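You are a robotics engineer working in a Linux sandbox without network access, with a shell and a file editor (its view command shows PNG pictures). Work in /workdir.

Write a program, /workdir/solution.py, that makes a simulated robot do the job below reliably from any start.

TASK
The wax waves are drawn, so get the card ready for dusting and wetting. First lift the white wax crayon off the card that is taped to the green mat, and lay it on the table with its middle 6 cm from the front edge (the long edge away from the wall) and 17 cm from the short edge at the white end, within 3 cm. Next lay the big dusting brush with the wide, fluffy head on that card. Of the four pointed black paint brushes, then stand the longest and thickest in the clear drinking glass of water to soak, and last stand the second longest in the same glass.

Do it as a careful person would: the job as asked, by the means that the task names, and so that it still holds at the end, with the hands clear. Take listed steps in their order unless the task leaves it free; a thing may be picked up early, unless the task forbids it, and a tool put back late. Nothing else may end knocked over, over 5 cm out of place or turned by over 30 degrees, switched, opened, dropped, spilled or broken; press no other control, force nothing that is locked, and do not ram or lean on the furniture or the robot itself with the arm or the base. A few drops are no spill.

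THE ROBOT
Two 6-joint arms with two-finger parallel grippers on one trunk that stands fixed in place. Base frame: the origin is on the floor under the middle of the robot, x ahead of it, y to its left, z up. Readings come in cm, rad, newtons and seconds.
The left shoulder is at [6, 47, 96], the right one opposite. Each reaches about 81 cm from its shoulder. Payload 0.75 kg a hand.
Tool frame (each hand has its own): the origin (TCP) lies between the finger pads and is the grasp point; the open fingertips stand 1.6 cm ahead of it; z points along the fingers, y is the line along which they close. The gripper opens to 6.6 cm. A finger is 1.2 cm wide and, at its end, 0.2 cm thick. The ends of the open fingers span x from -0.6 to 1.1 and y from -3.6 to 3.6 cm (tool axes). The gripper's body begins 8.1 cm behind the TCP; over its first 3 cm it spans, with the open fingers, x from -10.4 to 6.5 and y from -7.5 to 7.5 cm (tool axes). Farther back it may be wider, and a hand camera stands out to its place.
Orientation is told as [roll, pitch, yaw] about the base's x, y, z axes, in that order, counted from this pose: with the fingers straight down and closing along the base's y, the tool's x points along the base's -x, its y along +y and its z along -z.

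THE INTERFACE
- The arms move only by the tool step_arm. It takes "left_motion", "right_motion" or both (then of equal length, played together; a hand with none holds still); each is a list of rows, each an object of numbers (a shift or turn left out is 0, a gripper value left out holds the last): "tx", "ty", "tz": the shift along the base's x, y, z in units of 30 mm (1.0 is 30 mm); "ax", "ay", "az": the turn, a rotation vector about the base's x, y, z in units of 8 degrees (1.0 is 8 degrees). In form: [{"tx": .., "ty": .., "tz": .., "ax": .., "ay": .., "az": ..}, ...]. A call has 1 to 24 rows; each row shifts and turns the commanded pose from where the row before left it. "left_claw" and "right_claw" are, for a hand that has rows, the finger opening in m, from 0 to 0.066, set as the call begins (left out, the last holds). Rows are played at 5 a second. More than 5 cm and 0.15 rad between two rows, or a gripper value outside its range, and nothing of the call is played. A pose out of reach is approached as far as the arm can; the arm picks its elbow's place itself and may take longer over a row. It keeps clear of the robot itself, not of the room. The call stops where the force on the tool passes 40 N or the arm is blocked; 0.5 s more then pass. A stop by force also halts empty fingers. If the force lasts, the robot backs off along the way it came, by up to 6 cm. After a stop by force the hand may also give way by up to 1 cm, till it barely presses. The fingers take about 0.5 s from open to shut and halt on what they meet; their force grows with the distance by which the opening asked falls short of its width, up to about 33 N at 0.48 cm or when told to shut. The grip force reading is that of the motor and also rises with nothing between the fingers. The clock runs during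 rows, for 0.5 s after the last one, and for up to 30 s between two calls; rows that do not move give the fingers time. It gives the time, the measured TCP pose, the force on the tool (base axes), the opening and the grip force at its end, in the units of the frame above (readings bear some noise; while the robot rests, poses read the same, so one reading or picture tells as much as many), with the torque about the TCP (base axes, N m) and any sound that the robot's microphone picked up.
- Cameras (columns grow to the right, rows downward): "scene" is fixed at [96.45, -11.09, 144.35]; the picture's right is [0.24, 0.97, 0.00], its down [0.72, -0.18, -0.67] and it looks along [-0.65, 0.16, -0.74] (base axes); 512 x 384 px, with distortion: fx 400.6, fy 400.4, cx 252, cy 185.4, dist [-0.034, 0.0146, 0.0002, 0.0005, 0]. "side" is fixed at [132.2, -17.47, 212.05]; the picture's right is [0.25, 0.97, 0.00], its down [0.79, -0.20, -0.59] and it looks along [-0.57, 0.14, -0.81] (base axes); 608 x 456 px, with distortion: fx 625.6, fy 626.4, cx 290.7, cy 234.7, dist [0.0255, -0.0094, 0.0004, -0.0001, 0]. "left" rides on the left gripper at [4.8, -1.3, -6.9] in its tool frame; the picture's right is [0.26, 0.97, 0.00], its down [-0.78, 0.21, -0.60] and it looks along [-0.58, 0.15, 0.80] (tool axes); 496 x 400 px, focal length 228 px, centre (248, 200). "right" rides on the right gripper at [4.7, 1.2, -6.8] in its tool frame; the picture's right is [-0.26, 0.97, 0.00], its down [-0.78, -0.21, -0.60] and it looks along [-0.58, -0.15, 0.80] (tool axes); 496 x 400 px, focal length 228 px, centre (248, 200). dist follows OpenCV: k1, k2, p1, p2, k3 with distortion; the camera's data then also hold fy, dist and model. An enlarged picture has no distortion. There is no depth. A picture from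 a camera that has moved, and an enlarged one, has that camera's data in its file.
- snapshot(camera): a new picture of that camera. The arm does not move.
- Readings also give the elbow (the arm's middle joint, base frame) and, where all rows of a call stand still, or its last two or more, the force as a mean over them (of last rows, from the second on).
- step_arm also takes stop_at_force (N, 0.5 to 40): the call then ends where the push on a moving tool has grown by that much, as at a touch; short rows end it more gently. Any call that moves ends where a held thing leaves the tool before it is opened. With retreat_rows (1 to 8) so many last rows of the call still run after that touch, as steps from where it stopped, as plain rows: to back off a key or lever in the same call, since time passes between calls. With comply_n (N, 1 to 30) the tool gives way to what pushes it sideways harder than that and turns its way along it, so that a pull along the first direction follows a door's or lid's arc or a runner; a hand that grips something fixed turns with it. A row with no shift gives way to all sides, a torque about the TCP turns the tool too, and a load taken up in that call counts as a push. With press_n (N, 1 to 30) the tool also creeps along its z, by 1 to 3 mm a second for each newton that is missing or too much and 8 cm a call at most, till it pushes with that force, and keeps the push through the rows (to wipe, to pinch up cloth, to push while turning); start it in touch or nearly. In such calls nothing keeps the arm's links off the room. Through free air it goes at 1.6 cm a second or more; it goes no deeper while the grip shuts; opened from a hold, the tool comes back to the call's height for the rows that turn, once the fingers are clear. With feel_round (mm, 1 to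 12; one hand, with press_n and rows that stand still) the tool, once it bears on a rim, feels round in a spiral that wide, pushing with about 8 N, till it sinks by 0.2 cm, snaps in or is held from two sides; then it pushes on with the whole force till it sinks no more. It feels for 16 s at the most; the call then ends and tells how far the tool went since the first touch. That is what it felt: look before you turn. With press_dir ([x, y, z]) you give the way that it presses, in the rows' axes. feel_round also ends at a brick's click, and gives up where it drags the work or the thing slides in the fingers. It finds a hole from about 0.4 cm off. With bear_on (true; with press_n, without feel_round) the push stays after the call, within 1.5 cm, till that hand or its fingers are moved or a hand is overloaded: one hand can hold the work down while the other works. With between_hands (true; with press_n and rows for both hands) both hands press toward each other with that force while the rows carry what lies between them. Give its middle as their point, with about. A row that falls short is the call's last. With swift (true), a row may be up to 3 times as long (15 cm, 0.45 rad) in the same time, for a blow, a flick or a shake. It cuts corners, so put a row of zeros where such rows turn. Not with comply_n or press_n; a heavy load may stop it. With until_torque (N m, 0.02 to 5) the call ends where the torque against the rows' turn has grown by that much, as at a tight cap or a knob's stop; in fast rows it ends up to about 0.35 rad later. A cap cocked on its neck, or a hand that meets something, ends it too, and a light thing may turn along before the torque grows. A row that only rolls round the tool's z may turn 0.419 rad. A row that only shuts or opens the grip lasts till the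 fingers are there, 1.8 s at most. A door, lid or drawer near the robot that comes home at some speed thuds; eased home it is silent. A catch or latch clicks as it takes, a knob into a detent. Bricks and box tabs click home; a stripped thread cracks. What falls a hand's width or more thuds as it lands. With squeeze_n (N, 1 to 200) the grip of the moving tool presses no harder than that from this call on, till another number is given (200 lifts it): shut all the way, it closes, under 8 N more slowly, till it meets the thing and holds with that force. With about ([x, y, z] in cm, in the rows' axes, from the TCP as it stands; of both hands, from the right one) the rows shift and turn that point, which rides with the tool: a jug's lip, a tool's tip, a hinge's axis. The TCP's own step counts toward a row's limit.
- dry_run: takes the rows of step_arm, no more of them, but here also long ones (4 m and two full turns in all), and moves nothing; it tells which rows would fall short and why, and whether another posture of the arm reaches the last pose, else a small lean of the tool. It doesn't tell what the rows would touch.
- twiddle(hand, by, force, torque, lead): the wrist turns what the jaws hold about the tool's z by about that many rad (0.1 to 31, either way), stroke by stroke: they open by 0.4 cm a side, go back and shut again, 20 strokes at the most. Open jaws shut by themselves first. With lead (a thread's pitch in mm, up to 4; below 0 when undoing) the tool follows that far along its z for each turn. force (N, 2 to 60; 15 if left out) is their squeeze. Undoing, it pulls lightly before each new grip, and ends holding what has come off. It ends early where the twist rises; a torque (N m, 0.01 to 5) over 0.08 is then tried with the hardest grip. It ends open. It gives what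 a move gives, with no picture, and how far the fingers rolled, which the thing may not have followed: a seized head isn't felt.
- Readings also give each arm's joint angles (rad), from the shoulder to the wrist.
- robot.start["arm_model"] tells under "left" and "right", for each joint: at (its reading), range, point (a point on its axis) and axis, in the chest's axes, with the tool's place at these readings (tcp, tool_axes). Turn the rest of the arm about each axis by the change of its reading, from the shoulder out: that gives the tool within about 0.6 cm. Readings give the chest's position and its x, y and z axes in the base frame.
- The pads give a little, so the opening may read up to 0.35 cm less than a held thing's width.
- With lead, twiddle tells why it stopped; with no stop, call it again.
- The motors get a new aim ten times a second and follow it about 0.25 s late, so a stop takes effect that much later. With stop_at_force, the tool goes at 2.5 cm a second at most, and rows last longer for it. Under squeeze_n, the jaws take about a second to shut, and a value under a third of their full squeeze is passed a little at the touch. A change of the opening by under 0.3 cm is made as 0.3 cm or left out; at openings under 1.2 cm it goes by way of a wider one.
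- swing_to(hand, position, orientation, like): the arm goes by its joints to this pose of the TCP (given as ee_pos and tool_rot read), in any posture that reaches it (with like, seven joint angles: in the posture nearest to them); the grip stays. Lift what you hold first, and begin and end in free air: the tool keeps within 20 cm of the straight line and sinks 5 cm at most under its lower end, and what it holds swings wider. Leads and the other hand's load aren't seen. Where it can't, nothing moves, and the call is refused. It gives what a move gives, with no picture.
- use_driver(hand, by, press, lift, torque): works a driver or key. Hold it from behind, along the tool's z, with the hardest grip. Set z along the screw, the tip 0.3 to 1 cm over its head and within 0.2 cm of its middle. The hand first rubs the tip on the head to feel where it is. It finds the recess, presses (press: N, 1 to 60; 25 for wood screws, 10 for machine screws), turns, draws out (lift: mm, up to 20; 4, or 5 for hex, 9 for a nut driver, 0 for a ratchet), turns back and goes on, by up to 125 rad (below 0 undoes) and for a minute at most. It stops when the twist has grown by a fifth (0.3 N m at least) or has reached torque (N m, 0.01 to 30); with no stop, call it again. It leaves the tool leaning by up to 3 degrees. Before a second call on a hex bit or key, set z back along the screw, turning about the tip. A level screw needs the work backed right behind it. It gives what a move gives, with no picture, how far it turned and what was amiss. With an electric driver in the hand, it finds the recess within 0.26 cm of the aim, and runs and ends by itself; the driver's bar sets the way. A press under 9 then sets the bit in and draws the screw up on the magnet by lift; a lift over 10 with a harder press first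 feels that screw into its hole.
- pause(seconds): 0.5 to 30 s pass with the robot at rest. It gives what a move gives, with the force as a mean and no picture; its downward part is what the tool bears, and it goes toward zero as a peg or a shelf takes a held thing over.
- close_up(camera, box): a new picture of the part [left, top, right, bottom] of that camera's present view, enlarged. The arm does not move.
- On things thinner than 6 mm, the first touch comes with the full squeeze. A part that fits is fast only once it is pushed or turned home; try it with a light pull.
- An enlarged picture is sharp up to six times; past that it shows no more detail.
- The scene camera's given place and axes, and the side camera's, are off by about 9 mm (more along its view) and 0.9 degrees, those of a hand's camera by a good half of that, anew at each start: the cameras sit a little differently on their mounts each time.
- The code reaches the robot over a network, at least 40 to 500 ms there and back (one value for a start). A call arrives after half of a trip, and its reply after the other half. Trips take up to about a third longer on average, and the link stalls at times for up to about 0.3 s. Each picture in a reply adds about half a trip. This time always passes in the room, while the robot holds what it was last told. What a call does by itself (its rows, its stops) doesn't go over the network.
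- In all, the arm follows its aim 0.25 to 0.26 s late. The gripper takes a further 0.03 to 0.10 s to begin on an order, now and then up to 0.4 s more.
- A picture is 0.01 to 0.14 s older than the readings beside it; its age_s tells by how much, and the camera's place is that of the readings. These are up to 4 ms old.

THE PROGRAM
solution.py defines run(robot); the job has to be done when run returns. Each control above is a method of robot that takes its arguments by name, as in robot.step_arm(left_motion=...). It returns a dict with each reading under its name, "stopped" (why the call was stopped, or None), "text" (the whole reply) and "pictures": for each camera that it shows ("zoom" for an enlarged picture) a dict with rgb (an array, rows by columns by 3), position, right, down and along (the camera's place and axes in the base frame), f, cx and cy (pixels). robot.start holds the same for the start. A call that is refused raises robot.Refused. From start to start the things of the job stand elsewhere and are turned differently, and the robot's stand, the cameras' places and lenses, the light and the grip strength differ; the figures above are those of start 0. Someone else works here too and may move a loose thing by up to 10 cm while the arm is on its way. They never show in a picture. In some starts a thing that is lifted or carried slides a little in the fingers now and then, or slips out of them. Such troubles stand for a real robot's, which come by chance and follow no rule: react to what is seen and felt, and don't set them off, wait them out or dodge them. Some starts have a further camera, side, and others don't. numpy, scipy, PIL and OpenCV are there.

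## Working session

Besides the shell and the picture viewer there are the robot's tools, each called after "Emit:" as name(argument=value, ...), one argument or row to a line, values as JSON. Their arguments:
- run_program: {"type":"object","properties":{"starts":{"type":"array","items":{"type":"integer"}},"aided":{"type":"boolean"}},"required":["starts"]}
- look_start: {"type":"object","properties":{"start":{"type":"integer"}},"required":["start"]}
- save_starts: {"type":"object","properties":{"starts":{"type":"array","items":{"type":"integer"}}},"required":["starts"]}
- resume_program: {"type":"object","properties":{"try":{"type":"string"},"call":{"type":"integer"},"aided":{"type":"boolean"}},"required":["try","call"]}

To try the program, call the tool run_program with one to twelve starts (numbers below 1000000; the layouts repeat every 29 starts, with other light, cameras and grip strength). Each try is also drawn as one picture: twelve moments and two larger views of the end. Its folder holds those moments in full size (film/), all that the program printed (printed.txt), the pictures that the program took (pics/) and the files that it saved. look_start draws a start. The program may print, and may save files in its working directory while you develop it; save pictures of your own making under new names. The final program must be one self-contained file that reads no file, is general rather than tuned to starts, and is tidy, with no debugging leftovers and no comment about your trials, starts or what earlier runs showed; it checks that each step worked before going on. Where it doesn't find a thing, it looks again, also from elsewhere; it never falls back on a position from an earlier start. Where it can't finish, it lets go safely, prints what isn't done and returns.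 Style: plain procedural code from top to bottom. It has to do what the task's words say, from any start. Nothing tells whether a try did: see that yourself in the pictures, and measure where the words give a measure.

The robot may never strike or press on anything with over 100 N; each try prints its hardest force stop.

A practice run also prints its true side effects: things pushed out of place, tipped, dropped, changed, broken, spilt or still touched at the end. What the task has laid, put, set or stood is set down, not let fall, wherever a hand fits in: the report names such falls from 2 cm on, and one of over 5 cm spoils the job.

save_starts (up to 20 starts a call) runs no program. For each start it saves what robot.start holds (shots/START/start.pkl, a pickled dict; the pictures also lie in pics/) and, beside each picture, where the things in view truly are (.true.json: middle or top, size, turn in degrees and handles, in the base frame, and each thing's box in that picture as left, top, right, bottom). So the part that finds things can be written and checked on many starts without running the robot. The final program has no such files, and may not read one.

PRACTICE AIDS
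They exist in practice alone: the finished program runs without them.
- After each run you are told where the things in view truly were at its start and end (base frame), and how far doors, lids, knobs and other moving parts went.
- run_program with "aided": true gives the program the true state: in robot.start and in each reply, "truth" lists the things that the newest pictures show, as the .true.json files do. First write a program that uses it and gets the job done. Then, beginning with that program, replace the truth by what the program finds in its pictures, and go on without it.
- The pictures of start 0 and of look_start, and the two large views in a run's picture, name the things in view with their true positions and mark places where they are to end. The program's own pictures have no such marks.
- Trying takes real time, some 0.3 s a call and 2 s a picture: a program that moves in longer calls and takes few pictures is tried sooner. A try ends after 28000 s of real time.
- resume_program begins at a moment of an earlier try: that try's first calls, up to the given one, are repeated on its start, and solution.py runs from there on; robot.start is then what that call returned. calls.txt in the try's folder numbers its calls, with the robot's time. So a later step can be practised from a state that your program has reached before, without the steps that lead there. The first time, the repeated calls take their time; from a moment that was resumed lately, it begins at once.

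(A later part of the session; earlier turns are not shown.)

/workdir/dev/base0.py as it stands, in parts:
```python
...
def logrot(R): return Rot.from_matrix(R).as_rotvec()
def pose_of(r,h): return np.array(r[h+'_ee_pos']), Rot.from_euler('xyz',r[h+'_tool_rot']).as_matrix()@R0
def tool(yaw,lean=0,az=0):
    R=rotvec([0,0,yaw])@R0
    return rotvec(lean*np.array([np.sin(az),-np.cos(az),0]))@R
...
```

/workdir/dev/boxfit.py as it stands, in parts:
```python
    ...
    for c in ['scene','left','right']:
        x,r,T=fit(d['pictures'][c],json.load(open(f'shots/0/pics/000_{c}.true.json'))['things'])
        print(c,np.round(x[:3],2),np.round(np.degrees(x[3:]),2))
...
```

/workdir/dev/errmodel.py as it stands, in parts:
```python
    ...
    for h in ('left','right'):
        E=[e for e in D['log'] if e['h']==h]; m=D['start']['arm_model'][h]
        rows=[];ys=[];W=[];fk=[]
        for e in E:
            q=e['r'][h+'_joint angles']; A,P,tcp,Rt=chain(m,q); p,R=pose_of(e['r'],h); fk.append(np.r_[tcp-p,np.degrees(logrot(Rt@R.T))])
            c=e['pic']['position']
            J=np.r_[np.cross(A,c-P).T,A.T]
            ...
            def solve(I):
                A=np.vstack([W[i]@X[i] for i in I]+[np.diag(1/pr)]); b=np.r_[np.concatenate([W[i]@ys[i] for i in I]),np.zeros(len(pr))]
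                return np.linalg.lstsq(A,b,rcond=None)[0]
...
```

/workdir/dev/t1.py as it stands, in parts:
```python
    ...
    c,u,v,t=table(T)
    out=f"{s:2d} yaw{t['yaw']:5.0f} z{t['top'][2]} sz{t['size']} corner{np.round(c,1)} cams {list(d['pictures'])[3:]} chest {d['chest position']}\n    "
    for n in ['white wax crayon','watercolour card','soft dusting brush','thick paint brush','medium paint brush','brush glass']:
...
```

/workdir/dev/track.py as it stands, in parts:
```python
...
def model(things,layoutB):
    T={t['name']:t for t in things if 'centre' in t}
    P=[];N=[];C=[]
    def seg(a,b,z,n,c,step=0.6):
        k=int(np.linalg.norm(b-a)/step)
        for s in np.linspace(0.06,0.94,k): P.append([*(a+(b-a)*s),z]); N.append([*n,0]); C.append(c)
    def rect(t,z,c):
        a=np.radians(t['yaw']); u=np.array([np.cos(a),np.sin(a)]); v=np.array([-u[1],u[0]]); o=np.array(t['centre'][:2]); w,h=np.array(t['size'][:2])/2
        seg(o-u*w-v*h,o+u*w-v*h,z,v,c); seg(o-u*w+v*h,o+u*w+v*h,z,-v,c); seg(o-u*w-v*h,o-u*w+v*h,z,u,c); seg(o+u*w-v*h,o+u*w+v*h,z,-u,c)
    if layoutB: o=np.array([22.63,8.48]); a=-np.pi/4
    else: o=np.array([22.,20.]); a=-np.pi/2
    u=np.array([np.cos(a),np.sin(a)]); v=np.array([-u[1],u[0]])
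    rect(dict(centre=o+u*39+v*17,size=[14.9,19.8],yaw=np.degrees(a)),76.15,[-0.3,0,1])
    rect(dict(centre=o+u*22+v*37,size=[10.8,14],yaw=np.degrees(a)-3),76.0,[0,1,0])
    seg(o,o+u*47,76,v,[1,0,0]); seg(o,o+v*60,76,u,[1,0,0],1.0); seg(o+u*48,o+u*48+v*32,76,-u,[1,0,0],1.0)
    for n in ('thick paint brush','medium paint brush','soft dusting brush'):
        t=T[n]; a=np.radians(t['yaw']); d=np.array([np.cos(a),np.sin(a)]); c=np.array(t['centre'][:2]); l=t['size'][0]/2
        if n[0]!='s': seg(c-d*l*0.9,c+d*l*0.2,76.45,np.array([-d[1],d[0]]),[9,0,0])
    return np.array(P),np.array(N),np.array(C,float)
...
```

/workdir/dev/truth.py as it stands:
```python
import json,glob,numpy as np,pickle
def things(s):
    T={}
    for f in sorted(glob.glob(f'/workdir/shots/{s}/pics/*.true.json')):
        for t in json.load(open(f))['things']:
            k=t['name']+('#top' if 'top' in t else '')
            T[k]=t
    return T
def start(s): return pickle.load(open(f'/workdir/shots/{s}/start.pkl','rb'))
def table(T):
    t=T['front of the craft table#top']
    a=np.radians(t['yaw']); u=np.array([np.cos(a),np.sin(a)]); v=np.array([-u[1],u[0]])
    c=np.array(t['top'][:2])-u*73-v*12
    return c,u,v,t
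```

View /workdir/dev/m1.png

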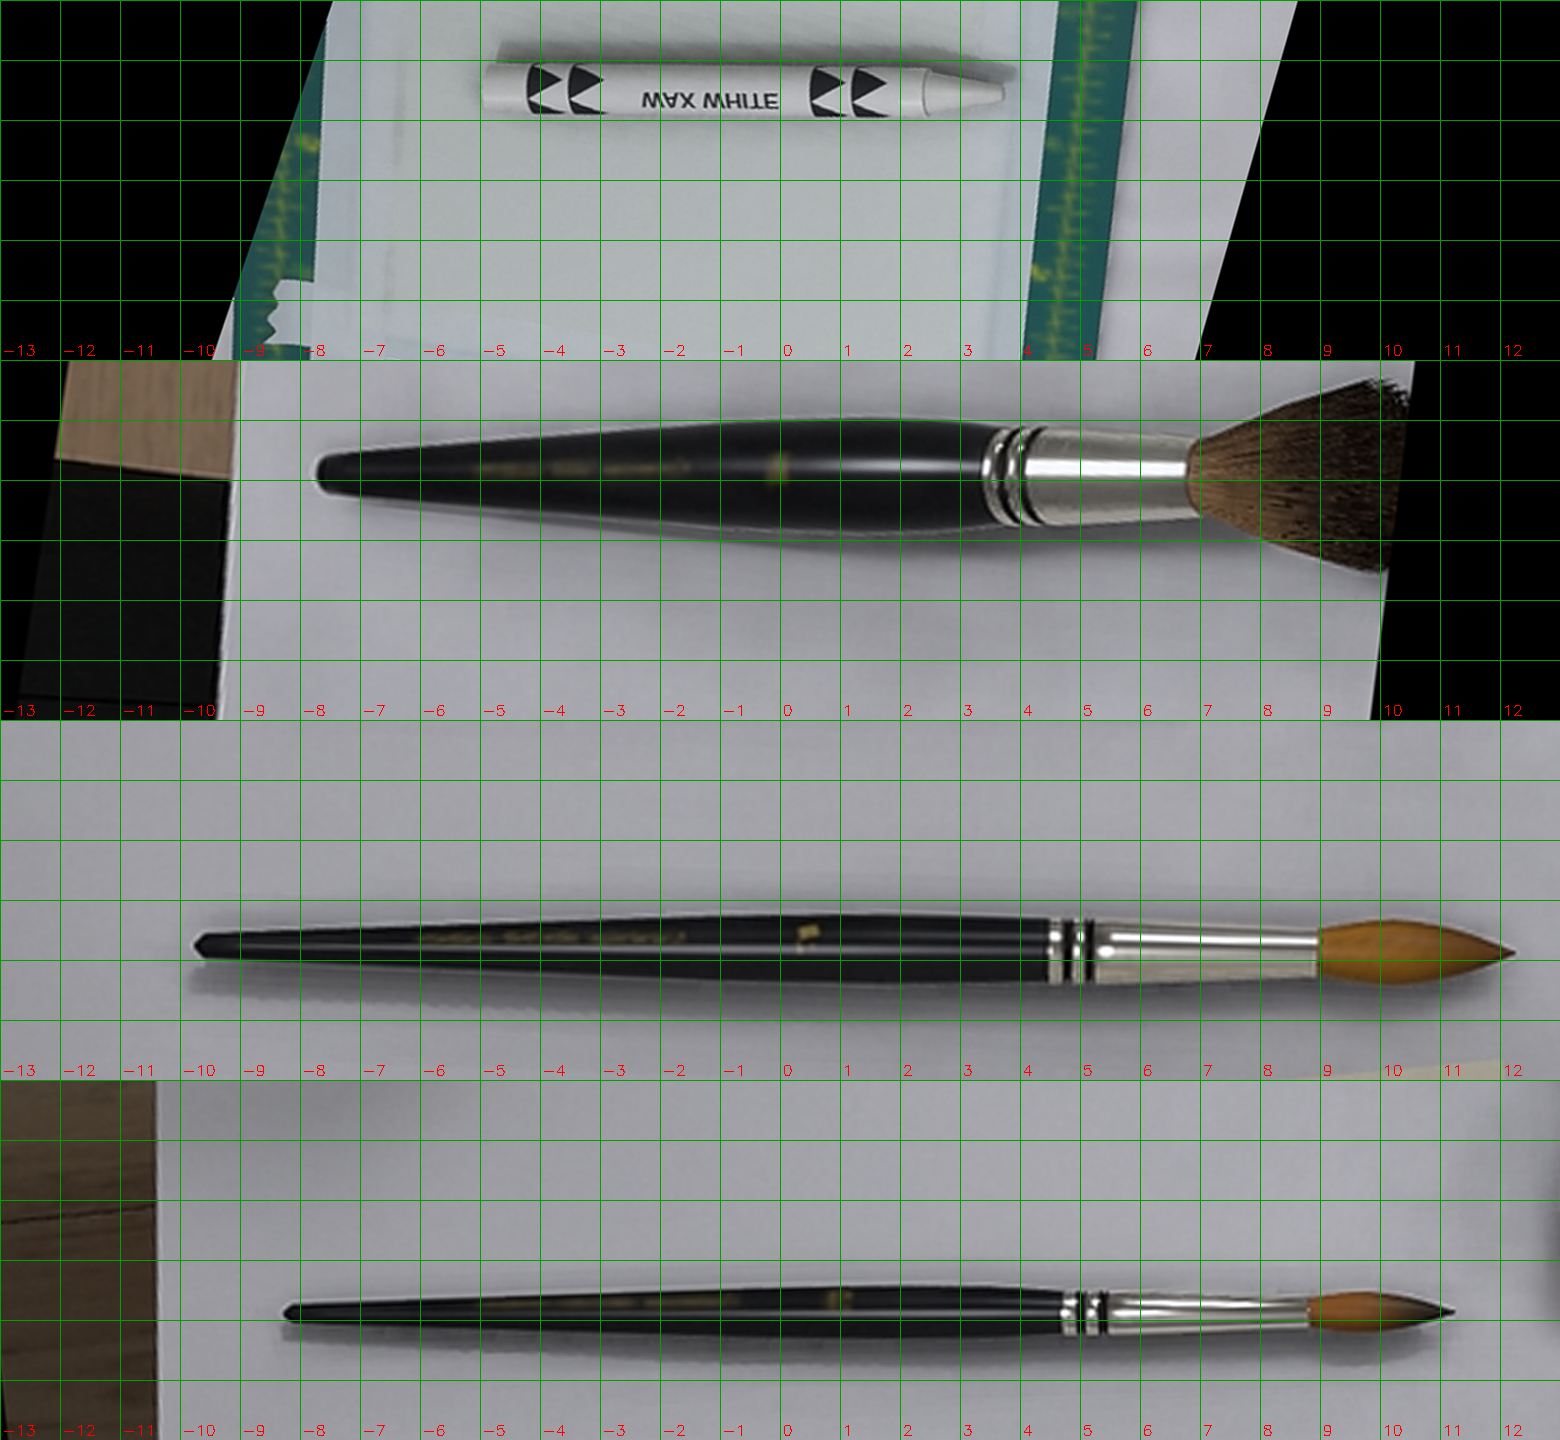

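```bash
mkdir -p /workdir/src; cd /workdir; cat > src/10_head.py <<'E'
"""Clear the card, lay the dusting brush on it and stand the two longest paint brushes in the glass.

The program first calibrates its cameras and arms on the edges of the mat and the table. It then
finds the things by matching their known shapes in the pictures, plans each grasp and delivery
with clearance checks, and looks again before every touch and after every step.
Lengths are in cm, angles in rad, and poses are 4 x 4 matrices in the base frame.
"""
from itertools import product
from types import SimpleNamespace

import cv2
import numpy as np
from scipy.ndimage import gaussian_filter1d, map_coordinates
from scipy.spatial.transform import Rotation

HANDS = ("left", "right")
UP = np.array([0.0, 0.0, 1.0])

# The job.
CRAYON, DUSTER, THICK, MEDIUM = "white crayon", "dusting brush", "longest paint brush", "second longest paint brush"
CRAYON_GOAL = (17.0, 6.0)  # from the short edge, from the front edge
CRAYON_TOLERANCE = 3.0

# Sizes of the furniture and the things.
USUAL_TABLE_HEIGHT = 75.0
WHITE_END = (48.0, 70.0)  # along the front edge, toward the wall
MAT_SIZE, MAT_THICKNESS = (14.9, 19.8), 0.2
CARD_SIZE = (10.8, 14.0)
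GLASS = SimpleNamespace(height=9.2, rim=3.85, foot=3.5, wall=0.25, floor=1.2, water=4.9)
STAND_FRONT, STAND_TOP = 17.0, 83.3

# The gripper, in tool axes.
OPEN = 6.6
TIP_Z, TIP_X = 1.6, (-0.1, 1.1)
FINGER_BALLS = np.array([  # x, y outward from the pad, z, radius
    [0.0, 0.1, 1.48, 0.12], [1.0, 0.1, 1.48, 0.12], [-0.2, 0.4, 0.5, 0.33], [1.0, 0.4, 0.5, 0.33],
    [-0.5, 0.7, -0.7, 0.52], [1.0, 0.7, -0.7, 0.52], [-0.9, 1.15, -2.2, 0.85], [1.1, 1.15, -2.2, 0.85],
    [-1.3, 1.6, -4.0, 1.2], [1.6, 1.6, -4.0, 1.2], [-1.5, 1.7, -6.0, 1.25], [1.7, 1.7, -6.0, 1.25]])
RAIL_BALLS = np.array([[x, y, z, 1.0] for x in (-1.3, 1.3) for y in np.linspace(-6.8, 6.8, 9) for z in (-8.6, -10.2)])
BODY_BALLS = np.array([[0, 0, -11, 3.4], [0, 0, -15, 3.2], [0, 0, -20, 3.6], [-5.5, 0, -11, 2.0], [-8.8, 0, -11.4, 3.3],
                       [3.2, 0, -8.8, 1.5], [5.2, -1.3, -8.1, 1.4], [5.2, 1.3, -8.1, 1.4]])
FINGER_OUTLINE = np.array([[-1.6, 0.45, -2.4], [-0.1, 0.03, 1.6], [1.1, 0.1, 1.6], [1.9, 1.9, -2.4]])

# Where the calibration keeps its numbers: the mat's pose and the table's edges as seen from the mat,
# then for each camera the error of its mount, and for each arm its joint offsets and sag.
SITE = np.arange(8)
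ERRORS = {"scene": np.arange(8, 14), "left": np.arange(14, 30), "right": np.arange(30, 46)}
ARM_SPREAD = [0.5] * 3 + [0.008] * 3 + [0.01, 0.03, 0.03, 0.025, 0.04, 0.035] + [0.012, 0.02, 0.03, 0.015]
CALIBRATION_SPREAD = np.array([3, 3, 2, 0.06, 1, 1, 0.03, 0.5] + [0.9] * 3 + [0.015] * 3 + ARM_SPREAD * 2)


# ---------------------------------------------------------------- geometry

def unit(vectors):
    return vectors / np.maximum(np.linalg.norm(vectors, axis=-1, keepdims=True), 1e-9)


def dot(a, b):
    return (a * b).sum(-1)


def heading(angle):
    return np.stack([np.cos(angle), np.sin(angle), np.zeros_like(angle)], -1)


def turn(vectors):
    vectors = np.asarray(vectors, float)
    return Rotation.from_rotvec(vectors.reshape(-1, 3)).as_matrix().reshape(vectors.shape + (3,))


def turn_about(axis, angle):
    return turn(np.multiply.outer(angle, np.eye(3)[axis]))


def turn_between(start, end):
    return Rotation.from_matrix(end[..., :3, :3] @ np.swapaxes(start[..., :3, :3], -1, -2)).as_rotvec()


def frame(axes, origin):
    pose = np.zeros(np.broadcast_shapes(np.shape(axes)[:-2], np.shape(origin)[:-1]) + (4, 4))
    pose[..., :3, :3], pose[..., :3, 3], pose[..., 3, 3] = axes, origin, 1
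    return pose


def nudge(change):
    return frame(turn(change[..., 3:]), change[..., :3])


def shifted(pose, shift):
    return frame(pose[..., :3, :3], pose[..., :3, 3] + shift)


def carry(pose, points):
    """Points given in the pose's own axes, in the base frame."""
    return np.asarray(points) @ np.swapaxes(pose[..., :3, :3], -1, -2) + pose[..., None, :3, 3]


def seen_from(pose, points):
    """Points given in the base frame, in the pose's own axes."""
    return (points - pose[..., None, :3, 3]) @ pose[..., :3, :3]


def grid(*axes):
    """All combinations of the given values, one column for each axis."""
    return np.stack([values.ravel() for values in np.meshgrid(*axes, indexing="ij")], -1).astype(float)


def slopes(function, values, step=1e-4):
    """A vector function's value and its Jacobian."""
    value = function(values)
    return value, np.stack([(function(values + step * change) - value) / step for change in np.eye(len(values))], -1)


E
cat > src/20_arm.py <<'E'
# ---------------------------------------------------------------- the arms

def describe_arm(start, hand):
    """Link lengths, joint ranges and camera mount. The left arm's angles are mirrored to match the right's."""
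    model = start["arm_model"][hand]
    joints = [0, 1, 3, 4, 5, 6]
    points = np.array(model["point"])[joints] + start["chest position"]
    shoulder, elbow, wrist = points[1], points[2], points[4]
    signs = np.array([-1, 1, 1, -1, 1, -1] if hand == "left" else [1] * 6)
    ranges = np.sort(np.array(model["range"])[joints] * signs[:, None])
    crank = np.arccos(unit(elbow - shoulder)[2]) - model["at"][1]
    ranges[2, 0] = crank
    return SimpleNamespace(
        joints=joints, signs=signs, ranges=ranges, shoulder=shoulder, crank=crank,
        upper=np.linalg.norm(elbow - shoulder), fore=np.linalg.norm(wrist - elbow),
        hand=np.linalg.norm(np.add(model["tcp"], start["chest position"]) - wrist),
        mount=np.linalg.inv(read_pose(start, hand)) @ given_pose(start["pictures"][hand]))


def read_pose(reading, hand):
    axes = Rotation.from_euler("xyz", reading[hand + "_tool_rot"]).as_matrix() @ np.diag([-1.0, 1.0, -1.0])
    return frame(axes, reading[hand + "_ee_pos"])


def read_angles(world, hand):
    arm = world.arms[hand]
    return np.array(world.reading[hand + "_joint angles"])[arm.joints] * arm.signs


def arm_chain(arm, angles):
    """The elbow, the wrist and the tool's pose at these joint angles."""
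    swing = turn_about(2, angles[..., 0])
    elbow = arm.shoulder + arm.upper * (swing @ turn_about(1, angles[..., 1] + arm.crank))[..., 2]
    forearm = swing @ turn_about(1, angles[..., 1] + angles[..., 2])
    wrist = elbow + arm.fore * forearm[..., 2]
    axes = forearm @ turn_about(2, angles[..., 3]) @ turn_about(1, angles[..., 4]) @ turn_about(2, angles[..., 5])
    return elbow, wrist, frame(axes, wrist + arm.hand * axes[..., 2])


def arm_angles(arm, pose):
    """Joint angles, elbow up, for a tool pose. Out of reach, the arm comes out stretched."""
    reach = pose[..., :3, 3] - arm.hand * pose[..., :3, 2] - arm.shoulder
    distance = np.linalg.norm(reach, axis=-1)
    bend = np.arccos(np.clip((distance ** 2 - arm.upper ** 2 - arm.fore ** 2) / (2 * arm.upper * arm.fore), -1, 1))
    lift = np.arccos(reach[..., 2] / distance) - np.arctan2(arm.fore * np.sin(bend), arm.upper + arm.fore * np.cos(bend))
    swing = np.arctan2(reach[..., 1], reach[..., 0])
    rest = np.swapaxes(turn_about(2, swing) @ turn_about(1, lift + bend), -1, -2) @ pose[..., :3, :3]
    return np.stack([swing, lift - arm.crank, bend + arm.crank, np.arctan2(rest[..., 1, 2], rest[..., 0, 2]),
                     np.arccos(np.clip(rest[..., 2, 2], -1, 1)), np.arctan2(rest[..., 2, 1], -rest[..., 2, 0])], -1)


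def joint_room(arm, angles):
    """How far the joints stay from their stops, from a stretched elbow and from a straight wrist."""
    room = np.minimum(angles - arm.ranges[:, 0], arm.ranges[:, 1] - angles).min(-1)
    return np.minimum(room, angles[..., 4] - 0.1)


def joint_errors(arm, errors, angles):
    """True minus read joint angles: fixed offsets and sag that grows with the hand's lever."""
    elbow, wrist, pose = arm_chain(arm, angles)
    weight = pose[..., :3, 3] - 11 * pose[..., :3, 2]
    outward, forearm = heading(angles[..., 0]), unit(wrist - elbow)
    moment = np.cross(UP, weight - wrist)
    levers = np.stack([dot(weight - arm.shoulder, outward), dot(weight - elbow, outward), dot(moment, forearm),
                       dot(moment, unit(np.cross(forearm, pose[..., :3, 2])))], -1)
    sag = np.zeros_like(angles)
    sag[..., 1:5] = errors[12:] * levers / 50
    return errors[6:12] + sag


def arm_correction(arm, errors, angles):
    """The motion that takes poses as they are read to where they truly are."""
    true = arm_chain(arm, angles + joint_errors(arm, errors, angles))[2]
    return true @ np.linalg.inv(arm_chain(arm, angles)[2])


def errors_of(world, name):
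    return world.calibration[ERRORS[name]]


def tool_pose(world, hand):
    correction = arm_correction(world.arms[hand], errors_of(world, hand), read_angles(world, hand))
    return correction @ read_pose(world.reading, hand)


def opening(world, hand):
    return world.reading[hand + "_gripper_width"]


def finger_balls(width, side):
    return (FINGER_BALLS + [0, width / 2, 0, 0]) * [1, side, 1, 1]


def arm_parts(arm, pose, width):
    """The gripper and the arm as groups of balls (x, y, z, radius), the finger tips first."""
    elbow, wrist, _ = arm_chain(arm, arm_angles(arm, pose))
    parts = [(carry(pose, balls[:, :3]), balls[:, 3])
             for balls in (finger_balls(width, 1), finger_balls(width, -1), RAIL_BALLS, BODY_BALLS[:3], BODY_BALLS[3:5], BODY_BALLS[5:])]
    for start, end in ((wrist, elbow), (elbow, arm.shoulder)):
        parts.append((start[..., None, :] + np.linspace(0, 0.8, 6)[:, None] * (end - start)[..., None, :], np.full(6, 4.0)))
    return [np.concatenate([centres, np.broadcast_to(radii[:, None], centres.shape[:-1] + (1,))], -1) for centres, radii in parts]


# ---------------------------------------------------------------- moving

def straight_path(arm, start, end, count):
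    """Joint angles along a straight line of the tool."""
    share = np.linspace(0, 1, count)[:, None]
    axes = turn(share * turn_between(start, end)) @ start[:3, :3]
    return arm_angles(arm, frame(axes, start[:3, 3] + share * (end - start)[:3, 3]))


def follow(world, hand, path, pace, **options):
    """Play a path of true joint angles, at about `pace` cm a row with a soft start and end."""
    arm = world.arms[hand]
    poses = arm_chain(arm, path)[2]
    steps = np.maximum.reduce([np.linalg.norm(np.diff(poses[:, :3, 3], axis=0), axis=1) / pace,
                               np.linalg.norm(turn_between(poses[:-1], poses[1:]), axis=1) / 0.11,
                               np.abs(np.diff(path, axis=0)).max(1) / 0.15])
    progress = np.r_[0, np.cumsum(steps + 1e-6)]
    count = int(np.ceil(progress[-1])) + 1
    marks = np.interp(np.arange(count + 1), [0, 1, count - 1, count], [0, 0.5, count - 1.5, count - 1]) if count > 2 else np.arange(3) / 2
    marks = marks / marks[-1] * progress[-1]
    true = np.stack([np.interp(marks, progress, angles) for angles in path.T], -1)
    poses = arm_chain(arm, true - joint_errors(arm, errors_of(world, hand), true))[2]
    moves = np.c_[np.diff(poses[:, :3, 3], axis=0) / 3, turn_between(poses[:-1], poses[1:]) / np.radians(8)]
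    rows = [dict(zip(("tx", "ty", "tz", "ax", "ay", "az"), map(float, move))) for move in moves] + [{}]
    for first in range(0, len(rows), 24):
        world.reading = world.robot.step_arm(**{hand + "_motion": rows[first:first + 24]}, **options)
        if world.reading["stopped"]:
            return False
    return True


def slide(world, hand, target, pace=1.2, **options):
    """Move straight from the measured pose, so that the joints' present lag is made up for."""
    return follow(world, hand, straight_path(world.arms[hand], tool_pose(world, hand), target, 20), pace, **options)


def set_opening(world, hand, width, rows=3, **options):
    world.reading = world.robot.step_arm(**{hand + "_motion": [{}] * rows, hand + "_claw": width / 100}, **options)


E
cat > src/30_cam.py <<'E'
# ---------------------------------------------------------------- pictures

def given_pose(picture):
    return frame(np.array([picture["right"], picture["down"], picture["along"]]).T, picture["position"])


def camera_pose(world, view, errors):
    pose = view.given @ nudge(errors[:6])
    return pose if view.camera == "scene" else arm_correction(world.arms[view.camera], errors, view.angles) @ pose


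def to_pixels(view, local):
    return view.centre + view.focal * local[..., :2] / np.maximum(local[..., 2:], 1e-3)


def project(view, points):
    return to_pixels(view, (points - view.pose[:3, 3]) @ view.pose[:3, :3])


def pixel_index(view, pixels):
    """Rows and columns; points outside the picture fall on its border, which counts as hidden."""
    height, width = view.hidden.shape
    return np.clip(pixels[..., 1], 0, height - 1).astype(np.intp), np.clip(pixels[..., 0], 0, width - 1).astype(np.intp)


def is_visible(view, points):
    return ~view.hidden[pixel_index(view, project(view, points))]


def colours_at(view, points):
    """The picture's colours at these points, NaN where they are hidden."""
    index = pixel_index(view, project(view, points))
    return np.where(view.hidden[index][..., None], np.nan, view.rgb[index])


def mask_robot(world, view):
    """Mark the pixels in which the robot's arms and fingers show."""
    hidden = np.ones(view.rgb.shape[:2], np.uint8)
    hidden[1:-1, 1:-1] = 0
    ring = heading(np.linspace(0, 2 * np.pi, 12, endpoint=False))
    for hand in HANDS:
        parts = arm_parts(world.arms[hand], tool_pose(world, hand), opening(world, hand))
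        for balls in parts[:2] if hand == view.camera else parts:
            centres = seen_from(view.pose, balls[:, :3])
            across = unit(np.cross(centres, [0.0, 1.0, 0.0]))
            rims = ring[:, :1, None] * across + ring[:, 1:2, None] * unit(np.cross(centres, across))
            points = (centres + rims * (balls[:, 3:] + (0.15 if hand == view.camera else 0.4))).reshape(-1, 3)
            points = points[points[:, 2] > 0.3]
            if len(points):
                cv2.fillConvexPoly(hidden, cv2.convexHull(np.clip(to_pixels(view, points), -2e4, 2e4).astype(np.int32)), 1)
    view.hidden = hidden > 0


def make_view(world, camera, picture):
    view = SimpleNamespace(camera=camera, rgb=picture["rgb"].astype(np.float32), given=given_pose(picture),
                           focal=picture["f"], centre=np.array([picture["cx"], picture["cy"]]),
                           angles=None if camera == "scene" else read_angles(world, camera))
    view.pose = camera_pose(world, view, errors_of(world, camera))
    mask_robot(world, view)
    return view


def scene_view(world, points=None):
    """A picture of the fixed camera, enlarged round these points."""
    full = world.robot.start["pictures"]["scene"]
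    size = np.array(full["rgb"].shape[1::-1])
    low, high = np.zeros(2), size
    if points is not None:
        local = seen_from(given_pose(full) @ nudge(errors_of(world, "scene")), points)
        pixels = [full["cx"], full["cy"]] + full["f"] * local[:, :2] / local[:, 2:]
        span = size * np.clip((np.ptp(pixels, axis=0) / size).max(), 0.2, 1)
        low = np.clip((pixels.min(0) + pixels.max(0) - span) / 2, 0, size - span)
        high = low + span
    reply = world.robot.close_up(camera="scene", box=[int(value) for value in (*low, *high)])
    return make_view(world, "scene", reply["pictures"]["zoom"])


def hand_view(world, hand):
    return make_view(world, hand, world.robot.snapshot(camera=hand)["pictures"][hand])


# ---------------------------------------------------------------- the table and the calibration

def mat_frame(site):
    return frame(turn_about(2, site[3]), site[:3])


def table_frame(site):
    """Origin at the white end's front corner, x along the front edge, y toward the wall."""
    return mat_frame(site) @ frame(turn_about(2, site[6]), [site[4], site[5], 0])


def on_table(world, *places):
    return carry(table_frame(world.calibration), np.array(places, float))


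def find_mat(view):
    """The green mat's middle, at the height at which it has its true size, and its turn."""
    cells = grid(np.arange(10, 110, 0.2), np.arange(-60, 60, 0.2), [USUAL_TABLE_HEIGHT])
    top = cv2.blur(np.nan_to_num(colours_at(view, cells)).reshape(500, 600, 3), (3, 3)) + 10
    green = (top[..., 1] > 1.3 * top[..., 0]) & (top[..., 1] > 0.95 * top[..., 2])
    green = cv2.morphologyEx(green.astype(np.uint8), cv2.MORPH_CLOSE, np.ones((3, 3)))
    for outline in cv2.findContours(green, cv2.RETR_EXTERNAL, cv2.CHAIN_APPROX_SIMPLE)[0]:
        corners = cv2.boxPoints(cv2.minAreaRect(outline))[:, ::-1] * 0.2 + cells[0, :2]
        sides = sorted([corners[1] - corners[0], corners[2] - corners[1]], key=np.linalg.norm)
        scales = np.linalg.norm(sides, axis=1) / MAT_SIZE
        if np.all(np.abs(scales - 1) < 0.2) and abs(scales[0] - scales[1]) < 0.1:
            eye = view.pose[:3, 3]
            middle = eye + (np.r_[corners.mean(0), USUAL_TABLE_HEIGHT] - eye) / scales.mean()
            return np.r_[middle, np.arctan2(sides[0][1], sides[0][0])]
    return None


def find_site(view):
    """A first estimate of the mat and of the white end's edges round it, or None."""
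    mat = find_mat(view)
    if mat is None:
        return None
    ways = heading(np.radians(np.arange(360)))[:, None, None]
    distances = np.arange(6, 55, 0.25)
    points = mat[:3] + distances[:, None, None] * ways + np.linspace(-20, 20, 31)[:, None] * np.cross(UP, ways)
    light = np.log(colours_at(view, points)[..., 2] + 10)
    light[np.all(np.abs(seen_from(mat_frame(mat), points)[..., :2]) < np.add(MAT_SIZE, 0.8) / 2, -1)] = np.nan
    drops = light[:, :-3] - light[:, 3:]
    share = (drops > 0.2).sum(-1) / np.maximum(np.isfinite(drops).sum(-1), 12)
    first = np.argmax(share > 0.5, 1)[:, None] + np.arange(4)
    near = np.take_along_axis(share, np.minimum(first, share.shape[1] - 1), 1)
    strength = near.sum(1) * (share > 0.5).any(1)
    edge = distances[0] + 0.25 * (dot(first, near) / np.maximum(near.sum(1), 1e-9) + 1.5)
    dark, short, front = (np.arange(360) + np.array([[0], [180], [270]])) % 360
    fits = (np.abs(edge[dark] + edge[short] - WHITE_END[0]) < 4) & (-dot(mat[:3], ways[front, 0, 0]) > edge[front])
    scores = fits * strength[dark] * strength[short] * strength[front]
    best = np.argmax(scores)
    if scores[best] == 0:
        return None
    corner = mat[:3] + edge[short[best]] * ways[short[best], 0, 0] + edge[front[best]] * ways[front[best], 0, 0]
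    return np.r_[mat, seen_from(mat_frame(mat), corner[None])[0, :2], np.radians(best) - mat[3], edge[best] + edge[short[best]]]


def edge_marks(start, end, spacing):
    """Pairs of close points along an edge that has its brighter side on the right."""
    start, end = np.array(start, float), np.array(end, float)
    shares = np.linspace(0.06, 0.94, spacing)[:, None, None] + np.array([[0], [1e-3]])
    return start + shares * (end - start)


def site_marks(site, eye):
    """Marks on the mat's outline and on those table edges whose side face is turned away from the eye."""
    marks = []
    corners = np.array([[-1, -1, 0], [1, -1, 0], [1, 1, 0], [-1, 1, 0]]) * np.r_[MAT_SIZE, 0] / 2
    for start, end in zip(corners, np.roll(corners, -1, 0)):
        height = MAT_THICKNESS * (np.cross(end - start, eye[0] - start)[2] > 0)
        marks.append(carry(mat_frame(site), edge_marks(start + height * UP, end + height * UP, 24)))
    table = table_frame(site)
    marks.append(carry(table, edge_marks([site[7], 34, 0], [site[7], 0, 0], 36)))
    if eye[1][1] > 0:
        marks.append(carry(table, edge_marks([site[7], 0, 0], [0, 0, 0], 50)))
    if eye[1][0] > 0:
        marks.append(carry(table, edge_marks([0, 0, 0], [0, 55, 0], 50)))
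    return np.concatenate(marks)


def finger_marks(width):
    outline = FINGER_OUTLINE + [0, width / 2, 0]
    marks = np.concatenate([edge_marks(outline[k], outline[k + 1], count) for k, count in enumerate((10, 4, 10))])
    return np.concatenate([marks, marks[:, ::-1] * [1, -1, 1]])


def mark_pixels(view, marks):
    """Where marks given in the camera's axes show, and the direction toward their brighter side."""
    pixels = to_pixels(view, marks)
    along = unit(pixels[..., 1, :] - pixels[..., 0, :])
    return pixels[..., 0, :], np.stack([-along[..., 1], along[..., 0]], -1)


def nearest_edges(light, pixels, normals, reach):
    """For each mark the strongest rise in brightness within reach, and whether there is a clear one."""
    steps = np.arange(-reach - 2, reach + 2.1, 0.5)
    line = pixels[:, None] + steps[:, None] * normals[:, None] - 0.5
    profile = map_coordinates(light, [line[..., 1], line[..., 0]], order=1, mode="nearest")
    rise = gaussian_filter1d(profile, 1.5, order=1)[:, 3:-3] / profile.max(1, keepdims=True)
    peak = rise[:, 1:-1].argmax(1)
    before, top, after = np.take_along_axis(rise, peak[:, None] + np.arange(3), 1).T
    offset = steps[peak + 4] + 0.25 * np.clip((before - after) / np.minimum(before - 2 * top + after, -1e-9), -2, 2)
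    return pixels + offset[:, None] * normals, (top > 0.03) & (top >= np.maximum(before, after))


def match_marks(view, marks, trials, spread):
    """Fit marks (camera axes) to the picture's edges, from the best of some trial motions on.

    Returns which marks matched, the edge points and the edges' normals.
    """
    light = cv2.GaussianBlur(view.rgb[..., 0] + view.rgb[..., 2] + 20, (0, 0), 0.8)
    blurred = cv2.GaussianBlur(np.log(light), (0, 0), 3)
    gradient = np.stack(np.gradient(blurred)[::-1], -1) * ~view.hidden[..., None]
    pixels, normals = mark_pixels(view, carry(nudge(trials), marks.reshape(-1, 3)).reshape(-1, *marks.shape))
    motion = trials[np.clip(dot(gradient[pixel_index(view, pixels)], normals), -0.03, 0.08).sum(1).argmax()]
    for reach in (7, 5, 3, 2, 2):
        pixels, normals = mark_pixels(view, carry(nudge(motion), marks))
        found, clear = nearest_edges(light, pixels, normals, reach)
        clear &= ~view.hidden[pixel_index(view, pixels)]
        for _ in range(3):
            misses, jacobian = slopes(lambda m: dot(to_pixels(view, carry(nudge(m), marks[:, 0])) - found, normals), motion)
            weighted = jacobian.T * clear / (1 + (misses / (0.25 * reach)) ** 2)
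            motion = motion - np.linalg.solve(weighted @ jacobian + np.diag(spread ** -2.0), weighted @ misses + motion / spread ** 2)
    matched = clear & (np.abs(misses) < 1)
    return matched, found[matched], normals[matched]


def update_calibration(world, used, misses, wobble):
    """Kalman update from pixel misses that depend on some of the calibration and on this picture's own wobble."""
    count = len(world.calibration)
    index = np.r_[used, count + np.arange(6)]
    prior = np.r_[world.calibration, np.zeros(6)]
    certainty = np.zeros((count + 6, count + 6))
    certainty[:count, :count], certainty[count:, count:] = world.certainty, np.diag(wobble ** -2.0)
    estimate = prior.copy()
    for _ in range(3):
        value, jacobian = slopes(misses, estimate[index])
        posterior = certainty.copy()
        posterior[np.ix_(index, index)] += jacobian.T @ jacobian
        pull = certainty @ (estimate - prior)
        pull[index] += jacobian.T @ value
        estimate -= np.linalg.solve(posterior, pull)
    world.calibration = estimate[:count]
    world.certainty = np.linalg.inv(np.linalg.inv(posterior)[:count, :count])
    return estimate[count:]


def calibrate_on_fingers(world, view):
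    """Learn how the hand camera sits on its mount from the outline of the fingers."""
    hand = view.camera
    mount, marks = world.arms[hand].mount, finger_marks(opening(world, hand))
    bare = SimpleNamespace(**{**vars(view), "hidden": np.pad(np.zeros(np.subtract(view.hidden.shape, 2), bool), 1, constant_values=True)})
    shifts = grid(*[np.arange(-1.4, 1.5, 0.2)] * 3, [0], [0], [0])
    local = seen_from(mount @ nudge(errors_of(world, hand)[:6]), marks)
    matched, found, normals = match_marks(bare, local, shifts, np.array([2, 2, 2, 0.008, 0.008, 0.008]))
    if min(half.sum() for half in np.split(matched, 2)) < 14:
        return False
    update_calibration(world, ERRORS[hand][:6], lambda values: dot(
        to_pixels(view, seen_from(mount @ nudge(values[:6]) @ nudge(values[6:]), marks[matched, 0])) - found, normals),
        np.array([0.05] * 3 + [0.001] * 3))
    return True


def calibrate_on_site(world, view, search=0.0):
    """Fix the view's pose on the edges of the mat and the table, searching that far in angle."""
    site = world.calibration[SITE]
    eye = [seen_from(pose, view.pose[None, :3, 3])[0] for pose in (mat_frame(site), table_frame(site))]
    marks = seen_from(view.pose, site_marks(site, eye))
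    expected = ~view.hidden[pixel_index(view, to_pixels(view, marks[:, 0]))]
    turns = grid([0], [0], [0], *[np.arange(-search, search + 0.001, 0.022)] * 3)
    spread = np.array([0.2] * 3 + [0.006] * 3) * (1 + 40 * search)
    matched, found, normals = match_marks(view, marks, turns, spread)
    if matched.sum() < max(30, 0.55 * expected.sum()):
        return False
    wobble = np.array([0.02] * 3 + [0.0003] * 3 if view.camera == "scene" else [0.1] * 3 + [0.003] * 3)

    def misses(values):
        pose = camera_pose(world, view, values[len(SITE):-6]) @ nudge(values[-6:])
        return dot(to_pixels(view, seen_from(pose, site_marks(values, eye)[matched, 0])) - found, normals)

    own = update_calibration(world, np.r_[SITE, ERRORS[view.camera]], misses, wobble)
    view.model_pose = camera_pose(world, view, errors_of(world, view.camera))
    view.pose = view.model_pose @ nudge(own)
    return True


E
cat > dev/load.py <<'E'
import glob, sys, pickle, numpy as np
sys.path.insert(0,'/workdir/dev')
def source(): return ''.join(open(f).read() for f in sorted(glob.glob('/workdir/src/*.py')))
def load():
    import types
    open('/workdir/dev/_all.py','w').write(source())
    m=types.ModuleType('sol'); exec(compile(source(),'/workdir/dev/_all.py','exec'),m.__dict__); return m
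def bare_world(S,start):
    w=S.SimpleNamespace(robot=None,reading=start,arms={h:S.describe_arm(start,h) for h in S.HANDS},calibration=np.zeros(46),certainty=np.diag(S.CALIBRATION_SPREAD**-2.0))
    return w
def undistort(p):
    import cv2
    K=np.array([[p['f'],0,p['cx']-.5],[0,p['fy'],p['cy']-.5],[0,0,1]]); K2=K.copy(); K2[1,1]=p['f']
    q=dict(p); q['rgb']=cv2.undistort(p['rgb'],K,np.array(p['dist']),None,K2); return q
E
cat > dev/t_site.py <<'E'
from load import *
import truth, time
S=load()
for s in range(40):
    d=truth.start(s); w=bare_world(S,d)
    if s==0: print(w.arms['left'])
    t=time.time()
    v=S.make_view(w,'scene',undistort(d['pictures']['scene']))
    site=S.find_site(v)
    if site is None: print(s,'NONE',S.find_mat(v)); continue
    w.calibration[:8]=site
    ok=S.calibrate_on_site(w,v)
    T=S.table_frame(w.calibration); M=S.seen_from(T,w.calibration[None,:3])[0]
    print(s,ok,'corner',np.round(T[:3,3],1),round(np.degrees(np.arctan2(T[1,0],T[0,0])),1),'mat in table',np.round(M[:2],2),'width',round(w.calibration[7],2),'first',np.round(S.seen_from(S.table_frame(site),site[None,:3])[0,:2],1),round(site[2],1),round(time.time()-t,2))
E
python3 dev/t_site.py
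```

```text
namespace(joints=[0, 1, 3, 4, 5, 6], signs=array([-1,  1,  1, -1,  1, -1]), ranges=array([[-3.05433  ,  3.05433  ],
       [-1.81514  ,  1.22173  ],
       [ 0.1959998,  3.10669  ],
       [-3.05433  ,  3.05433  ],
       [-1.8326   ,  2.19911  ],
       [-3.05433  ,  3.05433  ]]), shoulder=array([ 6.  , 47.  , 96.01]), crank=np.float64(0.19599979981907198), upper=np.float64(30.588316396951303), fore=np.float64(29.99723653938809), hand=np.float64(19.97200290406548), mount=array([[ 2.55719834e-01, -7.74949651e-01, -5.77935791e-01,
         4.78605351e+00],
       [ 9.66645884e-01,  2.05685188e-01,  1.51989446e-01,
        -1.31415195e+00],
       [ 1.14524702e-03, -5.97534218e-01,  8.01811599e-01,
        -6.90264416e+00],
       [ 0.00000000e+00,  0.00000000e+00,  0.00000000e+00,
         1.00000000e+00]]))
0 True corner [22.6  8.9 75.7] -45.6 mat in table [38.79 17.02] width 47.62 first [38.5 17.2] 75.8 0.62
1 True corner [21.6  9.7 74.4] -45.1 mat in table [39.52 17.11] width 48.5 first [39.7 17.5] 73.7 0.46
2 True corner [16.6 18.8 76.2] -89.0 mat in table [39.11 22.39] width 47.94 first [39.3 22.3] 76.4 0.42
3 True corner [21.4  8.3 75.9] -44.2 mat in table [39.45 17.07] width 48.36 first [39.8 17.2] 76.1 0.41
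4 True corner [21.  20.1 75.2] -90.0 mat in table [39.2  17.08] width 48.06 first [39.7 17.5] 75.1 0.41
5 True corner [22.7 21.7 75.1] -90.0 mat in table [39.32 17.01] width 48.06 first [40.  17.1] 74.4 0.46
6 True corner [21.  20.7 76.1] -90.3 mat in table [39.05 17.12] width 47.87 first [39.3 17.4] 76.1 0.41
7 True corner [21.9 19.6 75.6] -89.5 mat in table [39.02 17.11] width 47.86 first [39.3 17.3] 75.8 0.42
8 True corner [21.5 21.3 75.3] -90.8 mat in table [39.33 17.01] width 48.3 first [39.5 17.3] 73.5 0.42
9 NONE [ 39.67410677 -20.41820126  75.18322104   1.55903206]
10 True corner [23.8  9.3 74.9] -45.3 mat in table [39.13 17.35] width 48.04 first [39.2 17.2] 74.2 0.42
11 True corner [23.6 20.8 75.8] -91.1 mat in table [39.04 17.  ] width 47.86 first [39. 17.] 76.3 0.41
12 True corner [21.2  7.4 74.8] -44.3 mat in table [39.03 17.42] width 47.89 first [39.2 17.3] 73.6 0.41
13 True corner [20.3 21.8 74. ] -90.0 mat in table [40.53 17.27] width 49.42 first [40.5 17.5] 74.2 0.4
14 True corner [22.6 21.2 76.3] -89.9 mat in table [40.25 17.07] width 49.2 first [40.2 17.5] 75.4 0.47
15 True corner [21.8  7.9 75.8] -44.9 mat in table [39.19 17.01] width 48.04 first [39.5 17.2] 75.2 0.44
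16 True corner [21.3  7.7 74.3] -44.3 mat in table [39.24 17.02] width 48.1 first [39.8 17.2] 73.6 0.41
17 True corner [22.1 20.5 75.7] -89.9 mat in table [39.07 17.01] width 47.91 first [39.4 17.2] 75.6 0.4
18 True corner [20.5  8.3 75.7] -44.3 mat in table [39.16 17.01] width 48.03 first [39.5 17.2] 74.9 0.41
19 True corner [23.4  7.9 75.4] -45.2 mat in table [39.   17.06] width 47.88 first [39.  17.3] 74.4 0.46
20 True corner [21.  20.4 76.6] -90.0 mat in table [39.73 17.  ] width 48.76 first [39.7 17.2] 76.4 0.43
21 True corner [22.8  7.6 75.4] -45.1 mat in table [38.97 17.  ] width 47.82 first [39. 17.] 74.9 0.41
22 True corner [21.3 19.2 73.2] -89.5 mat in table [39.14 17.  ] width 48.0 first [39.4 17. ] 72.5 0.41
23 True corner [22.3  8.1 76.7] -45.0 mat in table [39.32 17.04] width 48.2 first [39.8 17.2] 76.7 0.41
24 True corner [22.1 21.8 76.6] -89.8 mat in table [39.94 17.02] width 49.03 first [40.2 17. ] 76.5 0.43
25 True corner [21.3 19.7 73.9] -89.6 mat in table [39.28 17.  ] width 48.15 first [39.9 17.2] 73.1 0.42
26 True corner [23.4 19.1 77.3] -90.2 mat in table [39.   17.02] width 47.85 first [38.7 17. ] 77.5 0.42
27 True corner [21.  21.3 74.3] -89.8 mat in table [40.1  17.04] width 48.99 first [40.  17.4] 72.9 0.41
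28 True corner [22.1  7.8 75.1] -44.5 mat in table [39.09 17.03] width 47.96 first [39.  17.2] 74.9 0.41
29 True corner [22.6  8.7 76.7] -44.9 mat in table [39.38 17.02] width 48.27 first [40.  17.2] 76.3 0.58
30 True corner [22.4  9.1 75.7] -45.9 mat in table [38.87 17.04] width 47.71 first [38.8 17.2] 75.6 0.42
31 True corner [21.7 20.7 76.5] -90.2 mat in table [39.76 17.03] width 48.69 first [39.7 17. ] 76.2 0.49
32 True corner [23.2  7.6 76.6] -45.0 mat in table [39.51 17.03] width 48.47 first [39.5 17.3] 75.9 0.42
33 True corner [21.4 20.7 75.2] -89.9 mat in table [39.25 17.02] width 48.12 first [39.8 17.2] 74.5 0.42
34 True corner [21.9 20.6 76.4] -90.6 mat in table [39.06 17.03] width 47.88 first [39.3 17. ] 76.3 0.51
35 True corner [18.3 21.1 74.3] -90.1 mat in table [39.54 17.24] width 48.43 first [39.9 17.2] 74.1 0.43
36 True corner [21.8 21.9 75.5] -89.5 mat in table [39.79 17.06] width 48.77 first [40.2 17.3] 74.5 0.44
37 True corner [21.8 20.7 76.2] -90.5 mat in table [39.22 17.08] width 48.1 first [39.7 17.3] 75.6 0.43
38 True corner [20.5 22.5 74.6] -90.0 mat in table [39.85 17.22] width 48.93 first [40.5 17.7] 73.9 0.44
39 True corner [23.6  8.1 76. ] -44.8 mat in table [39.02 16.98] width 47.85 first [39.  17.2] 75.4 0.64
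```

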